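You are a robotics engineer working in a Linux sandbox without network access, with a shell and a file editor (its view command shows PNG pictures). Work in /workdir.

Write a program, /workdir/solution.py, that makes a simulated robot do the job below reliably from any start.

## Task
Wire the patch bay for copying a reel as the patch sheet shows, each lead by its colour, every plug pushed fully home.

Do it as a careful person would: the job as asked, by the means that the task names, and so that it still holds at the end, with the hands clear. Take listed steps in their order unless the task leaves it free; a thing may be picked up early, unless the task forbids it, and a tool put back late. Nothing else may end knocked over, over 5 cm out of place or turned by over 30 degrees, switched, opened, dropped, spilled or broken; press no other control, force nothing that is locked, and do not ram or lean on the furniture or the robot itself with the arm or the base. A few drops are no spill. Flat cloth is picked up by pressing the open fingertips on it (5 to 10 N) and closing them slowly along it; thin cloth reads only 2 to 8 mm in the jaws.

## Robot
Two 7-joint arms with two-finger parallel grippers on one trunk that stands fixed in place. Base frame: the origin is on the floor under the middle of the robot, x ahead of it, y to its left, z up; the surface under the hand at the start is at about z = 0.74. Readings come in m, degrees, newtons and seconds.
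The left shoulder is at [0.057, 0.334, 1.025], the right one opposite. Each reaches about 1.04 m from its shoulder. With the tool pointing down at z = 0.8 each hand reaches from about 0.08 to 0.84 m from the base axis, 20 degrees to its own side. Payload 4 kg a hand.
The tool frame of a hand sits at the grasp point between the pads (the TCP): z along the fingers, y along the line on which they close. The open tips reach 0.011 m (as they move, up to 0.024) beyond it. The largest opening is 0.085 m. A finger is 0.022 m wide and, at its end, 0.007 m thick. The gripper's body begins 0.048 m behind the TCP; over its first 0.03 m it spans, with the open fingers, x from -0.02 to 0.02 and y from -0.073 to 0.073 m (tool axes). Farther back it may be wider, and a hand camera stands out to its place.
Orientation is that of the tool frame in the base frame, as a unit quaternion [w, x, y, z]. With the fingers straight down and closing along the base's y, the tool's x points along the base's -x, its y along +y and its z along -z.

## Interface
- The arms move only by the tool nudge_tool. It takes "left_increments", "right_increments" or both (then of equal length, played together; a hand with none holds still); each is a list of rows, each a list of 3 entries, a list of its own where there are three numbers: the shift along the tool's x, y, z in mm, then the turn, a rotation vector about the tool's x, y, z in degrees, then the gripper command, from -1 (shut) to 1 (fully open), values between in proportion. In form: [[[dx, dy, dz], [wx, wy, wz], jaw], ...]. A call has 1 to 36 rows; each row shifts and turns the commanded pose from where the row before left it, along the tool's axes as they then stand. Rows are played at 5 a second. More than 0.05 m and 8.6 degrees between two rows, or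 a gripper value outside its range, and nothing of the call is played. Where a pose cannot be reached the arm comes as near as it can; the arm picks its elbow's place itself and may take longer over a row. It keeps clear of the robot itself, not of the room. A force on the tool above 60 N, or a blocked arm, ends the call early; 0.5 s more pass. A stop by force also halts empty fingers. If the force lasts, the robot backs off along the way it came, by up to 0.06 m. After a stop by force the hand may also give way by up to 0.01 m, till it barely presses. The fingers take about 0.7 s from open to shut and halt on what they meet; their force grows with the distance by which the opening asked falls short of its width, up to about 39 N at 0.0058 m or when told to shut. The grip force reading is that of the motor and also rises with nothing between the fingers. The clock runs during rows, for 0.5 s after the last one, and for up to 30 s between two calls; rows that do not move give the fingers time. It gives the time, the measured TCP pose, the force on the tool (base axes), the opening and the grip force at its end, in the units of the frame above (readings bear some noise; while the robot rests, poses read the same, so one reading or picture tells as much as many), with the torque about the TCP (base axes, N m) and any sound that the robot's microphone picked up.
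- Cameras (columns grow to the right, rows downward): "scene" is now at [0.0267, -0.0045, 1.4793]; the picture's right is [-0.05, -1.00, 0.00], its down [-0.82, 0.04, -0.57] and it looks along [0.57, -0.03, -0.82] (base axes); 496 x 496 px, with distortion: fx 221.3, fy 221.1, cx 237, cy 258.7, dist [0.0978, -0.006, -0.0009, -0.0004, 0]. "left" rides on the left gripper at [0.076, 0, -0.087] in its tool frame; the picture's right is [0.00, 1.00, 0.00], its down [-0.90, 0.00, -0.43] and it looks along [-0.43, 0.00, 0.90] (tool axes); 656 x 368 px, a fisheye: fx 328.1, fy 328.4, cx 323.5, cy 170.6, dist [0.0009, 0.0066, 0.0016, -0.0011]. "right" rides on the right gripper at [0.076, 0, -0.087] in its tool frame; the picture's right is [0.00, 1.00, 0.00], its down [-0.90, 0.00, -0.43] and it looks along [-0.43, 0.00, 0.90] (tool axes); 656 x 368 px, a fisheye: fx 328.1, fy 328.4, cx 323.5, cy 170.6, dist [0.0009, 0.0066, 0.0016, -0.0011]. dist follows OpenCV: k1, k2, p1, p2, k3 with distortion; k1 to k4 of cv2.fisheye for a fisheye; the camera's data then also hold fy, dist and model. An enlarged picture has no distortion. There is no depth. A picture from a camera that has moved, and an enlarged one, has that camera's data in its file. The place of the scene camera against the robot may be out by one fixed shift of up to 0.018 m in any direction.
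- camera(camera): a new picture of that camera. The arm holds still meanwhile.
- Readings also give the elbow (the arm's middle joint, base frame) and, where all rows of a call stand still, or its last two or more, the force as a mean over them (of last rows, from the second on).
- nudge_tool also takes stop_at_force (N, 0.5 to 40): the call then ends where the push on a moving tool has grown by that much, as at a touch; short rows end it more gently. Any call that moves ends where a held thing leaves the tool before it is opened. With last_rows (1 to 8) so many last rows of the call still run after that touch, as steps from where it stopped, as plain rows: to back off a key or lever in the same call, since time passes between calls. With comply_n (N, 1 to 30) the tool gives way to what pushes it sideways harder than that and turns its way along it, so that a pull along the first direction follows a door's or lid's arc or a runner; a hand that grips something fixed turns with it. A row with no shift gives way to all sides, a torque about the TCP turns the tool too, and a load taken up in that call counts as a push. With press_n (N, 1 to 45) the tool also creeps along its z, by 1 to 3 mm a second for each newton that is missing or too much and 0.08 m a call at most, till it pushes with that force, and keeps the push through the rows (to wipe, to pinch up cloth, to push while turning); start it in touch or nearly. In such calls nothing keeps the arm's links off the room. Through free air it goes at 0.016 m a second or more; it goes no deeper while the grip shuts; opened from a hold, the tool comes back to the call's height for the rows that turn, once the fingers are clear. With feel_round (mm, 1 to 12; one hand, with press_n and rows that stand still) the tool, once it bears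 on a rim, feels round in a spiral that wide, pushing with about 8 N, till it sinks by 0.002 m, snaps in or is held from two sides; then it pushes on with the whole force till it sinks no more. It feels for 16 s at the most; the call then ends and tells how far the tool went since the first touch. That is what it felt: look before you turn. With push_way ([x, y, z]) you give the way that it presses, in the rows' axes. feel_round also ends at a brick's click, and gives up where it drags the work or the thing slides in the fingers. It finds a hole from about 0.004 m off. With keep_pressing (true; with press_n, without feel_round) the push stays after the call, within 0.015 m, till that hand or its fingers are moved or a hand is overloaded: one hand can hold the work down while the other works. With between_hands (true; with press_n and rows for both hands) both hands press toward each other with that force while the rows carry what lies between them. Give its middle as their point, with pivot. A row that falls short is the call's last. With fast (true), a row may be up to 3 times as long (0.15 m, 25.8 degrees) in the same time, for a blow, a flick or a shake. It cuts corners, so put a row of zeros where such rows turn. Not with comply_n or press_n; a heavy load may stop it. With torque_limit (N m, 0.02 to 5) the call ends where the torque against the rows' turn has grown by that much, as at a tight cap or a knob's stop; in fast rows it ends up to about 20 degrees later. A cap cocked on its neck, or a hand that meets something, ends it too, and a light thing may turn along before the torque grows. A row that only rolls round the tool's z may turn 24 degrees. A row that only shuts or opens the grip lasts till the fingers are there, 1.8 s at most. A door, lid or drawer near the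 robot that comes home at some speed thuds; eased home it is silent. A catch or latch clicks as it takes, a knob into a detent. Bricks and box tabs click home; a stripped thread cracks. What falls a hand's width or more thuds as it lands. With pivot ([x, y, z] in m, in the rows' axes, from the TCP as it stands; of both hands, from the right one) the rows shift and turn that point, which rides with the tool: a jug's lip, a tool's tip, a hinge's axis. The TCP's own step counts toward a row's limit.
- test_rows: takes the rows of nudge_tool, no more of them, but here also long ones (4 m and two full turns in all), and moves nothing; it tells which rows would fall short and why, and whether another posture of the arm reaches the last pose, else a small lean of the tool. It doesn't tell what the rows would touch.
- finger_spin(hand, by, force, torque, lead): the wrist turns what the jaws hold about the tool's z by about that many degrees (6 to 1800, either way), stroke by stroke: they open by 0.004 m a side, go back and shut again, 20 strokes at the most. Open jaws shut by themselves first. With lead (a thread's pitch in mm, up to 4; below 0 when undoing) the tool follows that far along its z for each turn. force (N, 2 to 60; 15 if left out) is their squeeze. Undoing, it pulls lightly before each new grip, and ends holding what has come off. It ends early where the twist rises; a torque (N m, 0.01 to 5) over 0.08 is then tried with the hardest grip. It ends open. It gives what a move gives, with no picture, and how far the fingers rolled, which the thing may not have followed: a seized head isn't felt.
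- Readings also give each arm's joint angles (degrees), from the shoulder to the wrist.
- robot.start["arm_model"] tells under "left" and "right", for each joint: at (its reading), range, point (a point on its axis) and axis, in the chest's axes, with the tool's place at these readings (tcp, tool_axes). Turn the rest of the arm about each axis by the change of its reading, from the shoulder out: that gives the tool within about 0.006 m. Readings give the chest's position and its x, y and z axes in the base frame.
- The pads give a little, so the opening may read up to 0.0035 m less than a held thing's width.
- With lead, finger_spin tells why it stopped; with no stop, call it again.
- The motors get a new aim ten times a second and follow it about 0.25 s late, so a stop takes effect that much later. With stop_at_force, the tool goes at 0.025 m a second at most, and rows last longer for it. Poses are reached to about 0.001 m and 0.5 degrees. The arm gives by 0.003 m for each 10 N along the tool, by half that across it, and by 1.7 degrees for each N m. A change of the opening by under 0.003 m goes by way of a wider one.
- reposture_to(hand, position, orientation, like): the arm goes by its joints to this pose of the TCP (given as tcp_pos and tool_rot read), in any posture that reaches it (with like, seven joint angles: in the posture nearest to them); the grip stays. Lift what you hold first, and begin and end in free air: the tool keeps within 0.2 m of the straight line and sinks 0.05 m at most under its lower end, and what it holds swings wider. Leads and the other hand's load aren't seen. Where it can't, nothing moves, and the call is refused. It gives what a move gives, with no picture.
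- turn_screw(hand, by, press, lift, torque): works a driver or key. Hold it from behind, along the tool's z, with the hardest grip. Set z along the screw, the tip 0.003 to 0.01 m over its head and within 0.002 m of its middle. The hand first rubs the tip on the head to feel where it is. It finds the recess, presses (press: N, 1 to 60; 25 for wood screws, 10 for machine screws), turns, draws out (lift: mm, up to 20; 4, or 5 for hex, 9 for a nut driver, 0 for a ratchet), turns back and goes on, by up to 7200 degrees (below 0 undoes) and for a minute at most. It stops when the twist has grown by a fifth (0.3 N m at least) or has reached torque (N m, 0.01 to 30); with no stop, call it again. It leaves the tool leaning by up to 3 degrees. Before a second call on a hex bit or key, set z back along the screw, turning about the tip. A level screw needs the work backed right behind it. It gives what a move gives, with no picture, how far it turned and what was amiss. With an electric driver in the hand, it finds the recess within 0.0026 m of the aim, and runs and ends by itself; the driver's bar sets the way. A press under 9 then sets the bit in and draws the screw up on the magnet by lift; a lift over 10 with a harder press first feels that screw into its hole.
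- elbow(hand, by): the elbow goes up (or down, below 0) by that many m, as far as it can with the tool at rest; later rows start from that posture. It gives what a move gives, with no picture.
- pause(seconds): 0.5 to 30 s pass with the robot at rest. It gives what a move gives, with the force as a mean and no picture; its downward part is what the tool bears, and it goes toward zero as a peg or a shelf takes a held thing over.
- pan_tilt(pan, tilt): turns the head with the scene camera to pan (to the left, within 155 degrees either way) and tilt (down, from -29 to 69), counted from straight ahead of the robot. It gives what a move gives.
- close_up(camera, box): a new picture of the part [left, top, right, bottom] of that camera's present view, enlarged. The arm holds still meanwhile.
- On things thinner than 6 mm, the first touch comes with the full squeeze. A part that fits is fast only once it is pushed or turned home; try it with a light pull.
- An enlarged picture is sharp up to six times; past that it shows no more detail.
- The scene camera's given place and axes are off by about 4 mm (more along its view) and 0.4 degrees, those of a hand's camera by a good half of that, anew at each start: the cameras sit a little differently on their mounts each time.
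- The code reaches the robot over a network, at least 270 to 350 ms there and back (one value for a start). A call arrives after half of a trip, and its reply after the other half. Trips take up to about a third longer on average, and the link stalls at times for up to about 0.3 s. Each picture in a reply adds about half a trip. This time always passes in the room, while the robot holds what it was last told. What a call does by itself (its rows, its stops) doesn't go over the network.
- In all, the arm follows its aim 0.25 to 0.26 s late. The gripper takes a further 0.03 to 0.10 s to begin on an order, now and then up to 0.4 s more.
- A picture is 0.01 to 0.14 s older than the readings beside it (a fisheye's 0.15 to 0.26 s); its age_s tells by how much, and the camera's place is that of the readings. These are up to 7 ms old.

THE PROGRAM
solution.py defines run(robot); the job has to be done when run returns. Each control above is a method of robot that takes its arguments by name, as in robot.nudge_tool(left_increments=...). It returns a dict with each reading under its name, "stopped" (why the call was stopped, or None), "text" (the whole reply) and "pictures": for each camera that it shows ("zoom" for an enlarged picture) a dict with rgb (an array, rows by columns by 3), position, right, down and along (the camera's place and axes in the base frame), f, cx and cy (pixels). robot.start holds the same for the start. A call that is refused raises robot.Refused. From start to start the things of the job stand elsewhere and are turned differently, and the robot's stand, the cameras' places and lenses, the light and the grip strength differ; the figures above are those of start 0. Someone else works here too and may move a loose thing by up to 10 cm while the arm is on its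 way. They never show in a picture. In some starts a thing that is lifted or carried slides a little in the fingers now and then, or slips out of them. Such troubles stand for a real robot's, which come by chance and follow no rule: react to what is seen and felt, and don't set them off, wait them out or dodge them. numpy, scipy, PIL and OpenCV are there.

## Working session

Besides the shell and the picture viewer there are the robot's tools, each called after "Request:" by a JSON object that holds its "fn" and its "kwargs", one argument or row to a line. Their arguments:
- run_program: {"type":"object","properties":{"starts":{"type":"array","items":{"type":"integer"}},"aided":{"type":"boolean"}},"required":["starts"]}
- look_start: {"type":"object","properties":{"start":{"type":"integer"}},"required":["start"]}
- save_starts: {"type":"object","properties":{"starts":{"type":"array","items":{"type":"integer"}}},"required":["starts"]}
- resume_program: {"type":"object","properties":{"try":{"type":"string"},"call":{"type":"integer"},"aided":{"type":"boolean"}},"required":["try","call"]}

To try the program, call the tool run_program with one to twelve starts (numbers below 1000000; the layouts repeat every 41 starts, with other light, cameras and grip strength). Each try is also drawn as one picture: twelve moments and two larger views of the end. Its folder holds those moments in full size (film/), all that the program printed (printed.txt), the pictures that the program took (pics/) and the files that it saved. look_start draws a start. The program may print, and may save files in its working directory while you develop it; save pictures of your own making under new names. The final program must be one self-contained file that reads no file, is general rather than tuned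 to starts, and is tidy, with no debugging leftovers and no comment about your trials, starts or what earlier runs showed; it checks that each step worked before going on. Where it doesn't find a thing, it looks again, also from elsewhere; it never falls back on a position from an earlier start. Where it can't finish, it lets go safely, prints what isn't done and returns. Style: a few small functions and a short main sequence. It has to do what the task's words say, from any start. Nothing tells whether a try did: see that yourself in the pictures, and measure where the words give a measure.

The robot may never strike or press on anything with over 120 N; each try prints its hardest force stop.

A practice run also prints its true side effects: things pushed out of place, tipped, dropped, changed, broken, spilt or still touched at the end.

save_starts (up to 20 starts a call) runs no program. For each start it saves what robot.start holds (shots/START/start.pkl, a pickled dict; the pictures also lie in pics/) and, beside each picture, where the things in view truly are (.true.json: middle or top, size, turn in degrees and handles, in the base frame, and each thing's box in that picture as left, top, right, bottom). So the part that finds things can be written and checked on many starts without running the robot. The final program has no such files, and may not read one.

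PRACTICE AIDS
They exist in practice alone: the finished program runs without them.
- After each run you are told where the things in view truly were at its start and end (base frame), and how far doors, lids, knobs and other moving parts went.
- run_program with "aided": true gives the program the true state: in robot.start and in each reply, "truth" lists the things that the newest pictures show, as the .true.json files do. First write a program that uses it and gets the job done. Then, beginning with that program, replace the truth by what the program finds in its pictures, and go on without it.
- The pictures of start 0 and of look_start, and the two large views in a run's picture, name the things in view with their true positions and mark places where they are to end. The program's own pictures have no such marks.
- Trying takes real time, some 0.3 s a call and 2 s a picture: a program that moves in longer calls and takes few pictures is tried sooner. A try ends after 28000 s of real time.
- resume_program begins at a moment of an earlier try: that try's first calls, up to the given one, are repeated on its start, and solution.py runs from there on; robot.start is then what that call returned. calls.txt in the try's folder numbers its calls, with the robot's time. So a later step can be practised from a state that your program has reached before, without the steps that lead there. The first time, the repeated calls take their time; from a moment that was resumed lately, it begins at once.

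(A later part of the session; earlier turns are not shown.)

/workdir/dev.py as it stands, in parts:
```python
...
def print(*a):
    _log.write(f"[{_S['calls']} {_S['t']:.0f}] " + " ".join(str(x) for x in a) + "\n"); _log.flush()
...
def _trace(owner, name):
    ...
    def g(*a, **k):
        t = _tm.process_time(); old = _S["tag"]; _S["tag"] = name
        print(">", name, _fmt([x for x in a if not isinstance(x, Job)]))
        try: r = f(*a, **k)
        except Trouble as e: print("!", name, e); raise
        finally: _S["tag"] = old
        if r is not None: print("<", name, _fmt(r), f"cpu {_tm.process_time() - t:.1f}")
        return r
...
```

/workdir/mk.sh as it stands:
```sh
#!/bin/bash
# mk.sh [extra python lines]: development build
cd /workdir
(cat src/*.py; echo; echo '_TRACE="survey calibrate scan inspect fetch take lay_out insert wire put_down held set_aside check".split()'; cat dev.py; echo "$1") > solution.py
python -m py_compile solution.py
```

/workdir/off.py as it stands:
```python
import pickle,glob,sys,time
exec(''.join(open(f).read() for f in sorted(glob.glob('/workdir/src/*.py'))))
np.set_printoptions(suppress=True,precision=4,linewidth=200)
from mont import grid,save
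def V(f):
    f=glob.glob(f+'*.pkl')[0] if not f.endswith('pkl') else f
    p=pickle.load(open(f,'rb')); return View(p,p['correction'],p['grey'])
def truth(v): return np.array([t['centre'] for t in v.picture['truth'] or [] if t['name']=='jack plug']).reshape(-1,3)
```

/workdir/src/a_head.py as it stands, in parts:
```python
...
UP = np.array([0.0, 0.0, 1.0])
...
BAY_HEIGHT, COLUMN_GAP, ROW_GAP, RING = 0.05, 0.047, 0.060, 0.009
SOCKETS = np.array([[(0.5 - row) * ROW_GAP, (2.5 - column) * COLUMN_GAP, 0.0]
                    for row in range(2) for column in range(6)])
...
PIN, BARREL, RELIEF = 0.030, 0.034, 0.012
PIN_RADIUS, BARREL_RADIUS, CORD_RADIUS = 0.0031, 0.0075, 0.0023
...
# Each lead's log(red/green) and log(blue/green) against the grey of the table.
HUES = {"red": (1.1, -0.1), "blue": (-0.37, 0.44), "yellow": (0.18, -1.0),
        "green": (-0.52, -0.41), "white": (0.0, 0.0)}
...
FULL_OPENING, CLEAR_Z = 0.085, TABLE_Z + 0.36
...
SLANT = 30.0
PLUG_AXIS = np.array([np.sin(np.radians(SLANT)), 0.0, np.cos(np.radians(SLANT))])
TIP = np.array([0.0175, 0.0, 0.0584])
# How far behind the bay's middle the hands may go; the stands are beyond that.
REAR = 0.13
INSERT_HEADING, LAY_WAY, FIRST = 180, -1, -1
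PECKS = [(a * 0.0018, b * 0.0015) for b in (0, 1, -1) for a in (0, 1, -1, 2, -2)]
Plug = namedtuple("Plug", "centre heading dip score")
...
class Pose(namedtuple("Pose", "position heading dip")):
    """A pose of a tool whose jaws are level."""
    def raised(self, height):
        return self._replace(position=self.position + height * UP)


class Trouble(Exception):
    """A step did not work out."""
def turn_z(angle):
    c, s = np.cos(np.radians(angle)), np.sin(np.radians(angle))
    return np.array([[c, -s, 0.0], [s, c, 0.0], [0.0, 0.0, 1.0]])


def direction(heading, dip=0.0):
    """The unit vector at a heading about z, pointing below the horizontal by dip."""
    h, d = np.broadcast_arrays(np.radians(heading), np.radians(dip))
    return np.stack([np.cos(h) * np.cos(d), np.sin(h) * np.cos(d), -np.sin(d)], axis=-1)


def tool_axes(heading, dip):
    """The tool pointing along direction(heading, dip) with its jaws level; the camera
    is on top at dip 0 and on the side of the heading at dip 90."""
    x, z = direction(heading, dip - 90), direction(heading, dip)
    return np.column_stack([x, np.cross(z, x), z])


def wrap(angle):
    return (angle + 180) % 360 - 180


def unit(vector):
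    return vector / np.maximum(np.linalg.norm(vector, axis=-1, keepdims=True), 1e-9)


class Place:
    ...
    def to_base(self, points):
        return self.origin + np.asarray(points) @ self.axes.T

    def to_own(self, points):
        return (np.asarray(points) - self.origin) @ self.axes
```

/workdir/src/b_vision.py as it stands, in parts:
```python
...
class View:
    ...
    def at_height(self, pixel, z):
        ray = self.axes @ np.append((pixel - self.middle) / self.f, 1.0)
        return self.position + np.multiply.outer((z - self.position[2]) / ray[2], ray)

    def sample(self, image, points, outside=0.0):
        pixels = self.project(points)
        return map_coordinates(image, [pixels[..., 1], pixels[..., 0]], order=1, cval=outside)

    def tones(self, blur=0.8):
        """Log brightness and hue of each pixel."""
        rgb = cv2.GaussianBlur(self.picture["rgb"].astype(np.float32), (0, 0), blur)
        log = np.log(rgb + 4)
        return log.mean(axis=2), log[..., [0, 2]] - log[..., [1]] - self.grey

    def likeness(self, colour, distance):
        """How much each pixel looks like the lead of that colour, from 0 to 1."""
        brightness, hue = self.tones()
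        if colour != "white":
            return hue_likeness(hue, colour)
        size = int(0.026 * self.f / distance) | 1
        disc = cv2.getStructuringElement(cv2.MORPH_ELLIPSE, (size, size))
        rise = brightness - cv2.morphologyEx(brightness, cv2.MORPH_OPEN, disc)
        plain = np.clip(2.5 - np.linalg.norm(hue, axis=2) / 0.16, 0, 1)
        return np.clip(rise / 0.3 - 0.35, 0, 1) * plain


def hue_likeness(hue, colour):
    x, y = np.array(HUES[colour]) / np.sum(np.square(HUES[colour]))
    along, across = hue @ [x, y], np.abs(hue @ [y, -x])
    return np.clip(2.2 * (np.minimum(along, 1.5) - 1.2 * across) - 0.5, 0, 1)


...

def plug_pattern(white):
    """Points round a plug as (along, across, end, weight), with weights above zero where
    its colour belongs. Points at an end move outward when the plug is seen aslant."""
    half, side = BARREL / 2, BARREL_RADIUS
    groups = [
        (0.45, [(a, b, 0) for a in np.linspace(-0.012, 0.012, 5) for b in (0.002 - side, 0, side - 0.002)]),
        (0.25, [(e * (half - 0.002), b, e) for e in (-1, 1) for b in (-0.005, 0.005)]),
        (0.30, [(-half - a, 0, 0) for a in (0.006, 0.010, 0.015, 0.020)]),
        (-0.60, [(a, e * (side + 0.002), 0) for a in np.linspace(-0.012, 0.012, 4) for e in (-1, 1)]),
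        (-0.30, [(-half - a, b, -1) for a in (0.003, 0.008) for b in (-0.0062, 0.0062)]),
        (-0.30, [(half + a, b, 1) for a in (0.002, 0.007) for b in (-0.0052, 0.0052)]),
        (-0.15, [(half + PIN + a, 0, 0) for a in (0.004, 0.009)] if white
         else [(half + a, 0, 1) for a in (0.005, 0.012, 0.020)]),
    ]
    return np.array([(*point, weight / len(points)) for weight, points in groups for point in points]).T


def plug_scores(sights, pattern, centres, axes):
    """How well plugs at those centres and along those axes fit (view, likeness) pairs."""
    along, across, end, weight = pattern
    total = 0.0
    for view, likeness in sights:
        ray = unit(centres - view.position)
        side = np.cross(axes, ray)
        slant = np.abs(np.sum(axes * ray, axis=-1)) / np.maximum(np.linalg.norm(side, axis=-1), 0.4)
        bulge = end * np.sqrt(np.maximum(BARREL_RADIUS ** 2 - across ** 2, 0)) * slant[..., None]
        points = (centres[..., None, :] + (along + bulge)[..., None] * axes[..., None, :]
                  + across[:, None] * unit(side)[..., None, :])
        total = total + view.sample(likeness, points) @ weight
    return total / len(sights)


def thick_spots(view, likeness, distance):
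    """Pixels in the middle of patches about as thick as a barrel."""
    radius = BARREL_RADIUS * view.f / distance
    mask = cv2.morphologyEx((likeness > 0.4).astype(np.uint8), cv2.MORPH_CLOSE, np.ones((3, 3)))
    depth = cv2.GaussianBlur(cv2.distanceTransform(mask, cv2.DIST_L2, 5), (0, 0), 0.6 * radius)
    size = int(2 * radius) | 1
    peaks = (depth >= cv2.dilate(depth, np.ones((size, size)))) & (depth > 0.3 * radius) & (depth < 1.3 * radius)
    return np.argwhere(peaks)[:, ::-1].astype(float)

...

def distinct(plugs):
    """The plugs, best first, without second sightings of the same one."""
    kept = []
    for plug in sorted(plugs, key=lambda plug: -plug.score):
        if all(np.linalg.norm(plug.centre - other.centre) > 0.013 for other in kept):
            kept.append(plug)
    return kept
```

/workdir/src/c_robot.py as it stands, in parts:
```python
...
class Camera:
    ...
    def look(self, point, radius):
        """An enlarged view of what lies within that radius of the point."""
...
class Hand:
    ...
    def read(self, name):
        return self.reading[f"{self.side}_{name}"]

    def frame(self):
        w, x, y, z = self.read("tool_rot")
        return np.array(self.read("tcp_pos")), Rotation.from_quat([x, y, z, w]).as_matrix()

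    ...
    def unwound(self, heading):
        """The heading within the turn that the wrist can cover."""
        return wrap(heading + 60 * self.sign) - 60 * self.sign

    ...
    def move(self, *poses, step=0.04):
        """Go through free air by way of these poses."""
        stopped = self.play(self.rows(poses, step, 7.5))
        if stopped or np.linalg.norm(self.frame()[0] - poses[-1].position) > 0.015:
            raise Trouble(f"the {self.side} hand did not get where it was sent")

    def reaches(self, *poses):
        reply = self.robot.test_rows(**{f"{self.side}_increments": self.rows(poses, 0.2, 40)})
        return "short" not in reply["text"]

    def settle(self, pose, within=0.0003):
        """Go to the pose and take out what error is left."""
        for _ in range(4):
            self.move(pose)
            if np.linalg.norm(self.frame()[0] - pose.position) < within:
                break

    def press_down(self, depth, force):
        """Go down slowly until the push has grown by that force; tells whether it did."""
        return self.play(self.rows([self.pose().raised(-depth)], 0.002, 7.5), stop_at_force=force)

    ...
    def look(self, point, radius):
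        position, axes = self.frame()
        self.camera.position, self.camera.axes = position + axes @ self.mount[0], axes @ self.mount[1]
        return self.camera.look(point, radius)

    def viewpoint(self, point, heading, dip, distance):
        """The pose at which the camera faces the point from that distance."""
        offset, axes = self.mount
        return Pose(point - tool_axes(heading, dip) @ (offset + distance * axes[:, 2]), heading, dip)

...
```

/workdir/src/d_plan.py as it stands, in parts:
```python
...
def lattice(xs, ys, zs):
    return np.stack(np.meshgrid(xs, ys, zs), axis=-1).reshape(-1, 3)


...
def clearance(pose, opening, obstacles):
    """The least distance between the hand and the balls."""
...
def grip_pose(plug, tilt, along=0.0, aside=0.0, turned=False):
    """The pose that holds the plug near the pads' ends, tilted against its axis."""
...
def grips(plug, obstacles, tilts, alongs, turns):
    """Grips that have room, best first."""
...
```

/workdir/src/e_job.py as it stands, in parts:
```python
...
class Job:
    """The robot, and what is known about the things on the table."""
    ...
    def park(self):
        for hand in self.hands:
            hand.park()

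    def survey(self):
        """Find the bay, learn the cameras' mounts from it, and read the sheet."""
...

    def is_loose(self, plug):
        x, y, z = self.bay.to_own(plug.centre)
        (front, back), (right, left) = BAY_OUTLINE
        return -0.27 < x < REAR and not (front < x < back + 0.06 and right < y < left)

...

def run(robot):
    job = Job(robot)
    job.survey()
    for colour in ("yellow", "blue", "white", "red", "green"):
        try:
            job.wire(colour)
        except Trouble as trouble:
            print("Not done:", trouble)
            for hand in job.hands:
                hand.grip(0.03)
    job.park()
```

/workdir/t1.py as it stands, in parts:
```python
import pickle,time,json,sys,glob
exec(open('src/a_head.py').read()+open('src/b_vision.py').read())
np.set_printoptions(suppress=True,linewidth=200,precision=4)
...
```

View /workdir/v/a.png

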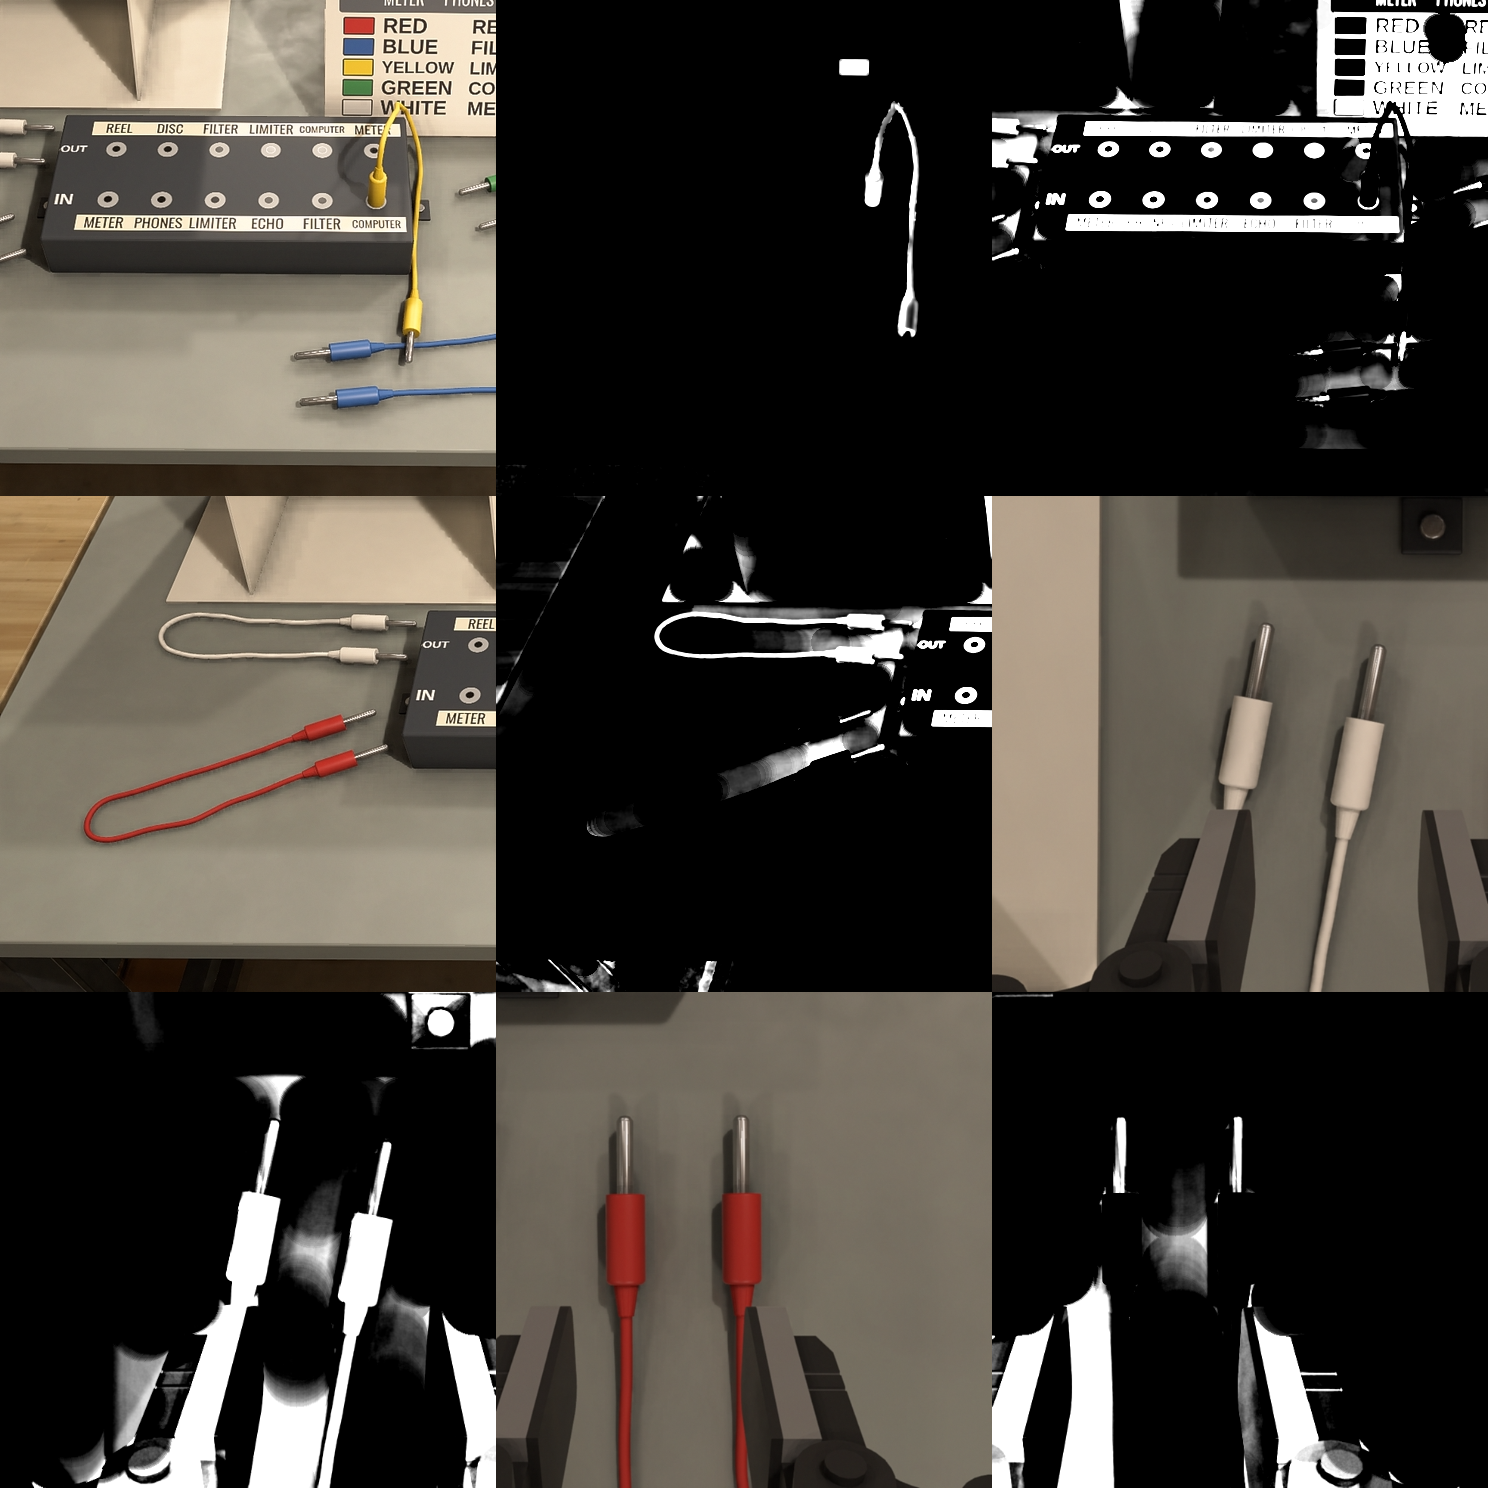

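```bash
cd /workdir && python - <<'E'
s=open('src/a_head.py').read()
s=s.replace('"yellow": (0.18, -1.0)','"yellow": (0.10, -0.75)')
s=s.replace('REAR = 0.13','REAR = 0.14')
s=s.replace('INSERT_HEADING, LAY_WAY, FIRST = 180, -1, -1','INSERT_HEADING, FIRST_HEADING = 180, 180')
open('src/a_head.py','w').write(s)
s=open('src/b_vision.py').read()
a=s.index('    def likeness(self');b=s.index('def hue_likeness')
s=s[:a]+'''    def likeness(self, colour, scale):
        """How much each pixel looks like the lead of that colour, from 0 to 1; scale is
        the number of pixels to a metre where the lead is."""
        brightness, hue = self.tones()
        if colour != "white":
            return hue_likeness(hue, colour).astype(np.float32)
        disc = cv2.getStructuringElement(cv2.MORPH_ELLIPSE, (int(0.026 * scale) | 1,) * 2)
        usual = cv2.medianBlur((40 * brightness).astype(np.uint8), min(int(0.08 * scale), 250) | 1) / 40
        rise = brightness - np.maximum(cv2.morphologyEx(brightness, cv2.MORPH_OPEN, disc), usual)
        plain = np.clip(2.5 - np.linalg.norm(hue, axis=2) / 0.16, 0, 1)
        return (np.clip(rise / 0.2 - 0.35, 0, 1) * plain).astype(np.float32)


'''+s[b:]
a=s.index('def plug_pattern');b=s.index('def distinct')
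s=s[:a]+'''def plug_pattern(white):
    """Points round a plug as (along, across, end, weight), with weights above zero where
    its colour belongs. Points at an end move outward when the plug is seen aslant."""
    half, side = BARREL / 2, BARREL_RADIUS
    groups = [
        (0.45, [(a, b, 0) for a in np.linspace(-0.012, 0.012, 5) for b in (0.002 - side, 0, side - 0.002)]),
        (0.25, [(e * (half - 0.002), b, e) for e in (-1, 1) for b in (-0.005, 0.005)]),
        (0.30, [(-half - a, 0, 0) for a in (0.006, 0.010, 0.015, 0.020)]),
        (-0.60, [(a, e * (side + 0.002), 0) for a in np.linspace(-0.012, 0.012, 4) for e in (-1, 1)]),
        (-0.30, [(-half - a, b, -1) for a in (0.003, 0.008) for b in (-0.0062, 0.0062)]),
        (-0.30, [(half + a, b, 1) for a in (0.002, 0.007) for b in (-0.0052, 0.0052)]),
        (-0.15, [(half + PIN + a, 0, 0) for a in (0.004, 0.009)] if white
         else [(half + a, 0, 1) for a in (0.005, 0.012, 0.020)]),
    ]
    return np.array([(*point, weight / len(points)) for weight, points in groups for point in points]).T


class Search:
    """Looks for plugs of one colour in views of the place round a point."""

    def __init__(self, views, colour, point):
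        self.views, self.pattern = views, plug_pattern(colour == "white")
        self.scales = [view.f / np.linalg.norm(point - view.position) for view in views]
        self.likeness = [cv2.GaussianBlur(view.likeness(colour, scale), (0, 0), 0.0008 * scale)
                         for view, scale in zip(views, self.scales)]

    def scores(self, centres, axes):
        """How well plugs at those centres and along those axes fit the views, up to 1."""
        along, across, end, weight = self.pattern
        total = 0.0
        for view, likeness in zip(self.views, self.likeness):
            ray = unit(centres - view.position)
            side = np.cross(axes, ray)
            slant = np.abs(np.sum(axes * ray, axis=-1)) / np.maximum(np.linalg.norm(side, axis=-1), 0.4)
            bulge = end * np.sqrt(np.maximum(BARREL_RADIUS ** 2 - across ** 2, 0)) * slant[..., None]
            points = (centres[..., None, :] + (along + bulge)[..., None] * axes[..., None, :]
                      + across[:, None] * unit(side)[..., None, :])
            total = total + view.sample(likeness, points) @ weight
        return total / len(self.views)

    def thick_spots(self):
        """Pixels of the first view in the middle of patches about as thick as a barrel."""
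        radius = BARREL_RADIUS * self.scales[0]
        depth = cv2.distanceTransform((self.likeness[0] > 0.4).astype(np.uint8), cv2.DIST_L2, 5)
        depth = cv2.GaussianBlur(depth, (0, 0), 0.6 * radius)
        peaks = depth >= cv2.dilate(depth, np.ones((int(2 * radius) | 1,) * 2))
        return np.argwhere(peaks & (depth > 0.3 * radius) & (depth < 1.3 * radius))[:, ::-1].astype(float)

    def refine(self, plug, free=False):
        """The best fit near that plug; its height and dip change only if they are free."""
        x, y, z = 1000 * plug.centre
        whole, count = np.array([x, y, plug.heading, z, plug.dip]), 5 if free else 3

        def fitted(values):
            x, y, heading, z, dip = np.r_[values, whole[count:]]
            centre = np.array([x, y, z]) / 1000
            return Plug(centre, wrap(heading), dip, float(self.scores(centre, direction(heading, dip))))

        simplex = whole[:count] + np.vstack([np.zeros(count), np.diag([2, 2, 5, 3, 10][:count])])
        return fitted(minimize(lambda values: -fitted(values).score, whole[:count], method="Nelder-Mead",
                               options={"initial_simplex": simplex, "xatol": 0.1, "fatol": 1e-3}).x)

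    def plugs(self, table):
        """The plugs in sight, best first. One view takes them to lie on the table; with
        more they may also lie higher or lean."""
        level, free = table + BARREL_RADIUS, len(self.views) > 1
        heights = level + (np.arange(0, 0.11, 0.004) if free else np.zeros(1))
        headings, dips = np.meshgrid(np.arange(-180, 180, 12.0), [-25, 0, 25, 50, 75] if free else [0])
        axes, found = direction(headings.ravel(), dips.ravel()), []
        for pixel in self.thick_spots():
            spots = self.views[0].at_height(pixel, heights)
            seen = [view.sample(likeness, spots) for view, likeness in zip(self.views, self.likeness)]
            spots = spots[np.min(seen, axis=0) > 0.3]
            centres = spots[:, None, None] + np.array([-0.006, 0, 0.006])[:, None, None] * axes
            scores = self.scores(centres, np.broadcast_to(axes, centres.shape))
            if scores.size and scores.max() > 0.3:
                i, j, k = np.unravel_index(scores.argmax(), scores.shape)
                plug = self.refine(Plug(centres[i, j, k], headings.flat[k], dips.flat[k], 0), free)
                if free and plug.centre[2] < level + 0.004:
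                    plug = self.refine(plug._replace(centre=np.r_[plug.centre[:2], level], dip=0.0))
                found.append(plug)
        return distinct([plug for plug in found if plug.score > 0.55])


'''+s[b:]
open('src/b_vision.py','w').write(s)
s=open('src/e_job.py').read()
a=s.index('    def is_loose');b=s.index('def run(')
s=s[:a]+'''    def is_loose(self, plug, colour):
        """Whether what the head's camera sees is neither a seated plug nor behind the bay."""
        ray = unit(plug.centre - self.head.position)
        seated = [self.bay.to_base(SOCKETS[k]) + BARREL / 2 * UP for k in self.filled if self.filled[k] == colour]
        return (-0.3 < self.bay.to_own(plug.centre)[0] < REAR
                and all(np.linalg.norm(np.cross(p - plug.centre, ray)) > 0.014 for p in seated))

    def scan(self):
        """Note where the head's camera sees loose plugs and, in front of the bay, cords."""
        self.park()
        self.loose, self.cords = {colour: [] for colour in HUES}, {colour: [] for colour in HUES}
        strip = self.bay.to_base(lattice(np.arange(-0.24, -0.08, 0.003), np.arange(-0.35, 0.35, 0.003), [-0.047]))
        for y in (0.0, 0.33, -0.33):
            point = self.bay.to_base([-0.07, y, -BAY_HEIGHT])
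            view = self.head.look(point, 0.22)
            for colour in HUES:
                search = Search([view], colour, point)
                plugs = [plug for plug in search.plugs(self.table) if self.is_loose(plug, colour)]
                self.loose[colour] = distinct(self.loose[colour] + plugs)
                self.cords[colour] += list(strip[view.sample(search.likeness[0], strip) > 0.6])
        return self.loose

    def inspect(self, hand, point):
        """Look at what lies round that point from two places, and note the plugs there."""
        views = []
        x, y, _ = self.bay.to_own(point)
        hand.opening = FULL_OPENING
        for shift in (0.0, -0.09):
            below = self.bay.to_base([min(x + 0.03, REAR - 0.1) + shift, y, -BAY_HEIGHT])
            pose = hand.viewpoint(below, -90 * hand.sign, 65, 0.29)
            hand.move(*([] if views or not hand.parked else [pose.raised(0.1)]), pose)
            views.append(hand.look(point, 0.09))
        seen = {}
        for colour in HUES:
            seen[colour] = [plug for plug in Search(views, colour, point).plugs(self.table)
                            if plug.score > 0.65 and not self.is_seated(plug)]
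            afar = [plug for plug in self.loose[colour] if np.linalg.norm(plug.centre - point) > 0.06]
            self.loose[colour] = distinct(seen[colour] + afar)
        return seen

    def is_seated(self, plug):
        return any(np.linalg.norm(self.bay.to_base(SOCKETS[k]) + BARREL / 2 * UP - plug.centre) < 0.014
                   for k in self.filled)

    def around(self, plug):
        """The obstacles for a hand that grips this plug."""
        return self.obstacles([other for plugs in self.loose.values() for other in plugs
                               if other.score > 0.75 and np.linalg.norm(other.centre - plug.centre) > 0.01])

    def slanted_grip(self, hand, plugs):
        """(plug, grip) for the plug that this hand can best take ready for plugging in, or None."""
        for plug in sorted(plugs, key=lambda plug: plug.centre[0]):
            if plug.dip == 0:
                for grip in grips(plug, self.around(plug), [SLANT], [0.0], [False]):
                    if hand.reaches(grip.pose.raised(0.1), grip.pose):
                        return plug, grip
        return None

    def steep_grip(self, hand, plugs):
        """(plug, grip) for the plug that this hand can best take from above, or None."""
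        for alongs in ([0.0], [-0.01, 0.01, 0.032]):
            for plug in plugs:
                tilts = [max(dip - plug.dip, 50) for dip in (80, 60, 100)]
                for grip in grips(plug, self.around(plug), tilts, alongs, [False, True])[:8]:
                    if hand.reaches(grip.pose.raised(0.1), grip.pose):
                        return plug, grip
        return None

    def fetch(self, colour):
        """Take up a plug of that colour at the slant for plugging in; gives the hand."""
        rough = self.scan()[colour][:2 - list(self.filled.values()).count(colour)]
        if not rough:
            raise Trouble(f"no loose {colour} plug is in sight")
        nearer = sorted(self.hands, key=lambda hand: -hand.sign * rough[0].centre[1])
        hand = next((hand for hand in nearer if self.slanted_grip(hand, rough)), nearer[0])
        point = rough[0].centre
        for _ in range(3):
            plugs = self.inspect(hand, point)[colour][:2]
            choice = self.slanted_grip(hand, plugs) or self.steep_grip(hand, plugs)
            if choice is None:
                raise Trouble(f"there is no way to grip the {colour} plug")
            plug, grip = choice
            self.take(hand, plug, grip, colour)
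            if grip.tilt == SLANT:
                return hand
            point = self.put_down(hand, grip, colour)
        raise Trouble(f"the {colour} plug does not stay where it is put")

    def take(self, hand, plug, grip, colour):
        hand.opening = grip.opening
        hand.move(grip.pose.raised(0.12), grip.pose.raised(0.045))
        now = Search([hand.look(plug.centre, 0.05)], colour, plug.centre).refine(plug)
        print("  relook", now.score, 1000 * (now.centre - plug.centre), now.heading - plug.heading)
        if now.score < 0.5 or np.linalg.norm(now.centre - plug.centre) > 0.008:
            raise Trouble(f"the {colour} plug has moved")
        hand.settle(grip.pose.raised(0.012), 0.0006)
        hand.press_down(0.015 if plug.dip == 0 else 0.013, 3)
        width = hand.grip(0.0)
        position, axes = hand.frame()
        hand.look(position + axes @ (TIP - 0.038 * PLUG_AXIS), 0.045)
        if not (0.004 if grip.along > BARREL / 2 else 0.012) < width < 0.0165:
            raise Trouble(f"the {colour} plug is not in the jaws")

    def free_spot(self, hand, grip, colour):
        """Where in front of the bay the held plug is best put down."""
        here = hand.pose()
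        anchors = [self.bay.to_base(SOCKETS[k]) for k in self.filled if self.filled[k] == colour]
        clutter = np.array([p for other in HUES if other != colour for p in self.cords[other]] + [np.zeros(3)])
        options = []
        for x, y, sign in product((-0.16, -0.18), np.arange(-0.24, 0.25, 0.02), (1, -1)):
            spot = Plug(self.bay.to_base([x, y, BARREL_RADIUS - BAY_HEIGHT]), self.bay.turn - 90 * sign, 0.0, 1.0)
            line = spot.centre + np.linspace(-0.06, 0.05, 12)[:, None] * direction(spot.heading)
            room = min(np.linalg.norm(line[:, None] - clutter, axis=2).min(), 0.04)
            far = np.linalg.norm((anchors + [here.position])[0] - line[0])
            turn = abs(hand.unwound(spot.heading + 180 * grip.turned) - hand.unwound(here.heading))
            options.append((far * (1 if anchors else 0.3) - 3 * room + turn / 3000 + 0.03 * (sign != hand.sign), spot))
        return min(options, key=lambda option: option[0])[1]

    def put_down(self, hand, grip, colour):
        """Lay the held plug along the bay's front, where it can be gripped at the slant."""
        spot = self.free_spot(hand, grip, colour)
        down, up = grip_pose(spot, grip.tilt, grip.along, 0.0, grip.turned), hand.pose().raised(0.05)
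        out = up._replace(position=np.r_[down.position[0], up.position[1:]])
        hand.move(up, out, down.raised(0.05), down.raised(0.015), step=0.03)
        hand.press_down(0.018, 3)
        hand.grip(0.034)
        hand.move(hand.pose().raised(0.12))
        return spot.centre

    def lay_out(self, hand, socket):
        """Let the lead's other plug hang, and lay it down in front of the bay."""
        heading = self.bay.turn - 90 * hand.sign
        ahead = direction(heading)
        spot = self.bay.to_base([-0.17, 0.6 * SOCKETS[socket][1], -BAY_HEIGHT])
        high = hand.pose()._replace(position=np.r_[hand.pose().position[:2], self.table + 0.48])
        over = Pose(spot + 0.09 * ahead + 0.48 * UP, heading, SLANT)
        corner = over._replace(position=np.r_[over.position[0], high.position[1], over.position[2]])
        hand.move(high, corner, over)
        hand.robot.pause(seconds=1.5)
        hand.move(over.raised(-0.04), over._replace(position=over.position - 0.1 * ahead - 0.17 * UP), step=0.02)

    def upright(self, hand, socket, heading, height):
        """The pose that holds the pin's tip that high over the socket."""
        tip = hand.bay.to_base(SOCKETS[socket]) + height * UP
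        return Pose(tip - tool_axes(heading, SLANT + 90) @ TIP, heading, SLANT + 90)

    def insert(self, hand, socket, first):
        position, axes = hand.frame()
        hand.look(position + axes @ (TIP - 0.038 * PLUG_AXIS), 0.045)
        obstacles = self.obstacles([])
        for turn in range(FIRST_HEADING if first else INSERT_HEADING, 190, 15):
            heading = self.bay.turn - turn * hand.sign
            if clearance(self.upright(hand, socket, heading, -PIN).raised(0.004), 0.024, obstacles[:, :][obstacles[:, 2] > self.bay.origin[2] + 0.001]) > 0.012:
                break
        at = lambda height: self.upright(hand, socket, heading, height)
        hover = at(0.04 if socket >= 6 else 0.09)
        front = hover._replace(position=np.r_[self.bay.origin[0] - 0.15, hover.position[1:]])
        hand.move(front, hover, at(0.02), step=0.03)
        for offset in PECKS:
            pose = at(0.004)
            pose = pose._replace(position=pose.position + turn_z(pose.heading) @ [*offset, 0])
            hand.settle(pose)
            hand.press_down(0.014, 9)
            depth = at(0).position[2] - hand.frame()[0][2]
            print("peck", offset, round(1000 * depth, 1), hand.read("force"))
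            if depth > 0.005:
                break
            hand.move(hand.pose().raised(0.005))
            if offset == PECKS[0]:
                position, axes = hand.frame()
                hand.look(position + axes @ (TIP - 0.038 * PLUG_AXIS), 0.045)
        else:
            raise Trouble("the pin does not find its socket")
        hand.press_down(PIN - depth + 0.008, 22)
        print("home", round(1000 * (at(0).position[2] - hand.frame()[0][2]), 1), hand.read("force"), hand.reading.get("heard"))
        hand.grip(0.026)
        position, axes = hand.frame()
        back = hand.pose()._replace(position=position - 0.06 * axes[:, 2])
        hand.move(back, back._replace(position=position - 0.22 * axes[:, 2]))

    def plug_in(self, colour, socket):
        first = colour not in self.filled.values()
        hand = self.fetch(colour)
        if first:
            self.lay_out(hand, socket)
        else:
            hand.move(hand.pose().raised(0.1))
        self.insert(hand, socket, first)
        self.filled[socket] = colour


def run(robot):
    job = Job(robot)
    job.survey()
    for colour in ("yellow", "blue", "white", "red", "green"):
        for socket in job.wiring[colour][::-1]:
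            for _ in range(2):
                try:
                    job.plug_in(colour, socket)
                    break
                except Trouble as trouble:
                    print("Not done:", trouble)
                    for hand in job.hands:
                        if hand.opening == 0:
                            hand.grip(0.03)
            else:
                break
    job.scan()
'''
open('src/e_job.py','w').write(s)
E
sed -i 's/_TRACE="[^"]*"/_TRACE="survey calibrate scan inspect take lay_out insert plug_in put_down held set_aside check free_spot"/' mk.sh
sed -i 's/        if r is not None: print("<", name, _fmt(r)/        if r is not None and name!="scan": print("<", name, _fmt(r)/' dev.py
cat > t2.py <<'E'
exec(open('off.py').read())
for f in sorted(glob.glob('runs/014_start1/02[1-3]*')+glob.glob('runs/014_start0/0[23][1-3]_sc*')):
    v=V(f); T=truth(v); out={}
    for c in HUES:
        P=Search([v],c,v.picture['point']).plugs(.74)
        if P: out[c]=[(round(p.score,2),int(1000*np.linalg.norm(T-p.centre-0.009*direction(p.heading),axis=1).min())) for p in P]
    print(f[5:],out)
E
python t2.py; ./mk.sh 'FIRST_HEADING=120'
```

```text
014_start0/021_scan_s.pkl {'blue': [(0.71, 1), (0.68, 2)], 'yellow': [(0.86, 7), (0.84, 62)], 'white': [(0.72, 120), (0.7, 58), (0.66, 136), (0.61, 133), (0.61, 131), (0.57, 193)]}
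014_start0/022_scan_s.pkl {'red': [(0.96, 1), (0.95, 1)], 'white': [(0.84, 3), (0.83, 2), (0.59, 134), (0.55, 112)]}
014_start0/023_scan_s.pkl {'blue': [(0.93, 1), (0.91, 1)], 'yellow': [(0.87, 7), (0.85, 62)], 'green': [(0.95, 1), (0.93, 1)], 'white': [(0.66, 130), (0.66, 180)]}
014_start0/031_scan_s.pkl {'blue': [(0.69, 1), (0.69, 2)], 'yellow': [(0.86, 7), (0.84, 62)], 'white': [(0.71, 121), (0.7, 58), (0.66, 136), (0.61, 133), (0.61, 131), (0.56, 193)]}
014_start0/032_scan_s.pkl {'red': [(0.96, 1), (0.95, 1)], 'white': [(0.84, 3), (0.83, 2), (0.59, 134), (0.56, 112)]}
014_start0/033_scan_s.pkl {'blue': [(0.95, 1), (0.92, 1)], 'yellow': [(0.86, 7), (0.85, 62)], 'green': [(0.95, 1), (0.93, 1)], 'white': [(0.66, 130), (0.58, 178)]}
014_start1/021_scan_s.pkl {'blue': [(0.92, 0), (0.91, 0)], 'yellow': [(0.87, 1), (0.87, 66)], 'white': [(0.65, 84), (0.61, 139), (0.58, 156), (0.55, 115)]}
014_start1/022_scan_s.pkl {'red': [(0.98, 0), (0.97, 1)], 'white': [(0.88, 2), (0.77, 129), (0.72, 2), (0.63, 105)]}
014_start1/023_scan_s.pkl {'yellow': [(0.86, 66), (0.85, 1)], 'green': [(0.88, 2), (0.87, 3)], 'white': [(0.68, 51), (0.66, 129)]}
```

Request:
{"fn": "run_program", "kwargs": {
  "starts": [0,1,2],
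  "aided": true
}}

```text
start 0: the program ran to its end; ended at 1002 s after 571 calls; force stops 0; side effects: none; picture: runs/015_start0/film.png
truly, at the start (base frame, m): patch lead middle [0.495, 0.366, 0.743]; jack plug middle [0.473, 0.236, 0.747], turned 165.0 degrees; jack plug middle [0.517, 0.236, 0.747], turned 107.0 degrees; patch lead middle [0.424, -0.348, 0.743]; jack plug middle [0.415, -0.217, 0.747], turned 53.0 degrees; jack plug middle [0.459, -0.221, 0.747], turned 155.0 degrees; patch lead middle [0.359, 0.299, 0.743]; jack plug middle [0.372, 0.169, 0.747], turned 161.0 degrees; jack plug middle [0.415, 0.18, 0.747], turned 178.0 degrees; patch lead middle [0.512, -0.442, 0.743]; jack plug middle [0.485, -0.314, 0.747], turned 169.0 degrees; jack plug middle [0.529, -0.312, 0.747], turned 90.0 degrees; patch lead middle [0.627, 0.348, 0.743]; jack plug middle [0.582, 0.225, 0.747], turned 71.0 degrees; jack plug middle [0.625, 0.218, 0.747], turned 153.0 degrees; patch sheet middle [0.728, -0.297, 0.873], turned -102.0 degrees
truly, at the end (base frame, m): patch lead middle [0.456, -0.114, 0.788]; jack plug middle [0.525, -0.112, 0.798], turned -120.0 degrees; jack plug middle [0.397, -0.285, 0.748], turned -11.0 degrees; patch lead middle [0.479, -0.06, 0.789]; jack plug middle [0.525, -0.018, 0.798], turned -62.0 degrees; jack plug middle [0.428, 0.084, 0.748], turned -172.0 degrees; patch lead middle [0.402, -0.119, 0.753]; jack plug middle [0.527, -0.189, 0.797], turned -127.0 degrees; jack plug middle [0.46, 0.025, 0.747], turned -30.0 degrees; patch lead middle [0.467, 0.057, 0.785]; jack plug middle [0.525, 0.076, 0.798], turned -62.0 degrees; jack plug middle [0.363, 0.167, 0.748], turned -100.0 degrees; patch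 lead middle [0.54, 0.109, 0.789]; jack plug middle [0.525, 0.029, 0.798], turned 179.0 degrees; jack plug middle [0.404, 0.193, 0.748], turned -136.0 degrees

start 1: the program ran to its end; ended at 784 s after 424 calls; force stops 0; side effects: none; picture: runs/015_start1/film.png
truly, at the start (base frame, m): patch lead middle [0.551, 0.414, 0.743]; jack plug middle [0.585, 0.287, 0.747], turned -170.0 degrees; jack plug middle [0.625, 0.305, 0.747], turned 138.0 degrees; patch lead middle [0.491, -0.157, 0.743]; jack plug middle [0.453, -0.031, 0.747], turned 66.0 degrees; jack plug middle [0.497, -0.026, 0.747], turned 168.0 degrees; patch lead middle [0.469, 0.414, 0.743]; jack plug middle [0.439, 0.286, 0.747], turned 150.0 degrees; jack plug middle [0.483, 0.284, 0.747], turned 152.0 degrees; patch lead middle [0.705, -0.305, 0.743]; jack plug middle [0.643, -0.191, 0.747], turned -169.0 degrees; jack plug middle [0.684, -0.175, 0.747], turned 151.0 degrees; patch lead middle [0.737, 0.419, 0.743]; jack plug middle [0.709, 0.291, 0.747], turned 79.0 degrees; jack plug middle [0.753, 0.289, 0.747], turned 161.0 degrees
truly, at the end (base frame, m): patch lead middle [0.551, 0.391, 0.743]; jack plug middle [0.576, 0.266, 0.747], turned -170.0 degrees; jack plug middle [0.593, 0.268, 0.747], turned 168.0 degrees; patch lead middle [0.433, 0.098, 0.743]; jack plug middle [0.565, 0.083, 0.779], turned -178.0 degrees; jack plug middle [0.5, 0.239, 0.748], turned 141.0 degrees; patch lead middle [0.603, 0.06, 0.832]; jack plug middle [0.625, -0.058, 0.798], turned -117.0 degrees; jack plug middle [0.478, 0.134, 0.747], turned -112.0 degrees; patch lead middle [0.525, 0.035, 0.765]; jack plug middle [0.49, 0.159, 0.749], turned -157.0 degrees; jack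 plug middle [0.525, 0.153, 0.749], turned 162.0 degrees; patch lead middle [0.575, 0.119, 0.794]; jack plug middle [0.625, 0.129, 0.798], turned -113.0 degrees; jack plug middle [0.497, -0.045, 0.748], turned -23.0 degrees

start 2: the program ran to its end; ended at 560 s after 287 calls; force stops 0; side effects: none; picture: runs/015_start2/film.png
truly, at the start (base frame, m): patch lead middle [0.62, 0.391, 0.743]; jack plug middle [0.593, 0.262, 0.747], turned 163.0 degrees; jack plug middle [0.637, 0.26, 0.747], turned 105.0 degrees; patch lead middle [0.465, -0.268, 0.743]; jack plug middle [0.511, -0.146, 0.747], turned 29.0 degrees; jack plug middle [0.549, -0.168, 0.747], turned 130.0 degrees; patch lead middle [0.48, 0.221, 0.743]; jack plug middle [0.518, 0.096, 0.747], turned 172.0 degrees; jack plug middle [0.557, 0.115, 0.747], turned -172.0 degrees; patch lead middle [0.616, -0.444, 0.743]; jack plug middle [0.618, -0.313, 0.747], turned 156.0 degrees; jack plug middle [0.661, -0.321, 0.747], turned 77.0 degrees; patch lead middle [0.718, 0.368, 0.743]; jack plug middle [0.696, 0.239, 0.747], turned 82.0 degrees; jack plug middle [0.74, 0.239, 0.747], turned 164.0 degrees; patch sheet middle [0.842, -0.269, 0.873], turned -99.0 degrees
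truly, at the end (base frame, m): patch lead middle [0.567, 0.037, 0.794]; jack plug middle [0.555, -0.142, 0.764], turned -37.0 degrees; jack plug middle [0.467, 0.201, 0.748], turned 30.0 degrees; patch lead middle [0.462, -0.268, 0.743]; jack plug middle [0.516, -0.152, 0.747], turned 38.0 degrees; jack plug middle [0.549, -0.168, 0.747], turned -9.0 degrees; patch lead middle [0.621, -0.077, 0.797]; jack plug middle [0.519, -0.133, 0.761], turned -179.0 degrees; jack plug middle [0.506, -0.11, 0.759], turned 137.0 degrees; patch lead middle [0.617, -0.05, 0.804]; jack plug middle [0.616, 0.098, 0.8], turned -107.0 degrees; jack plug middle [0.499, 0.01, 0.752], turned 96.0 degrees; patch lead middle [0.529, 0.145, 0.747]; jack plug middle [0.465, 0.034, 0.749], turned -175.0 degrees; jack plug middle [0.537, 0.025, 0.749], turned -155.0 degrees
```

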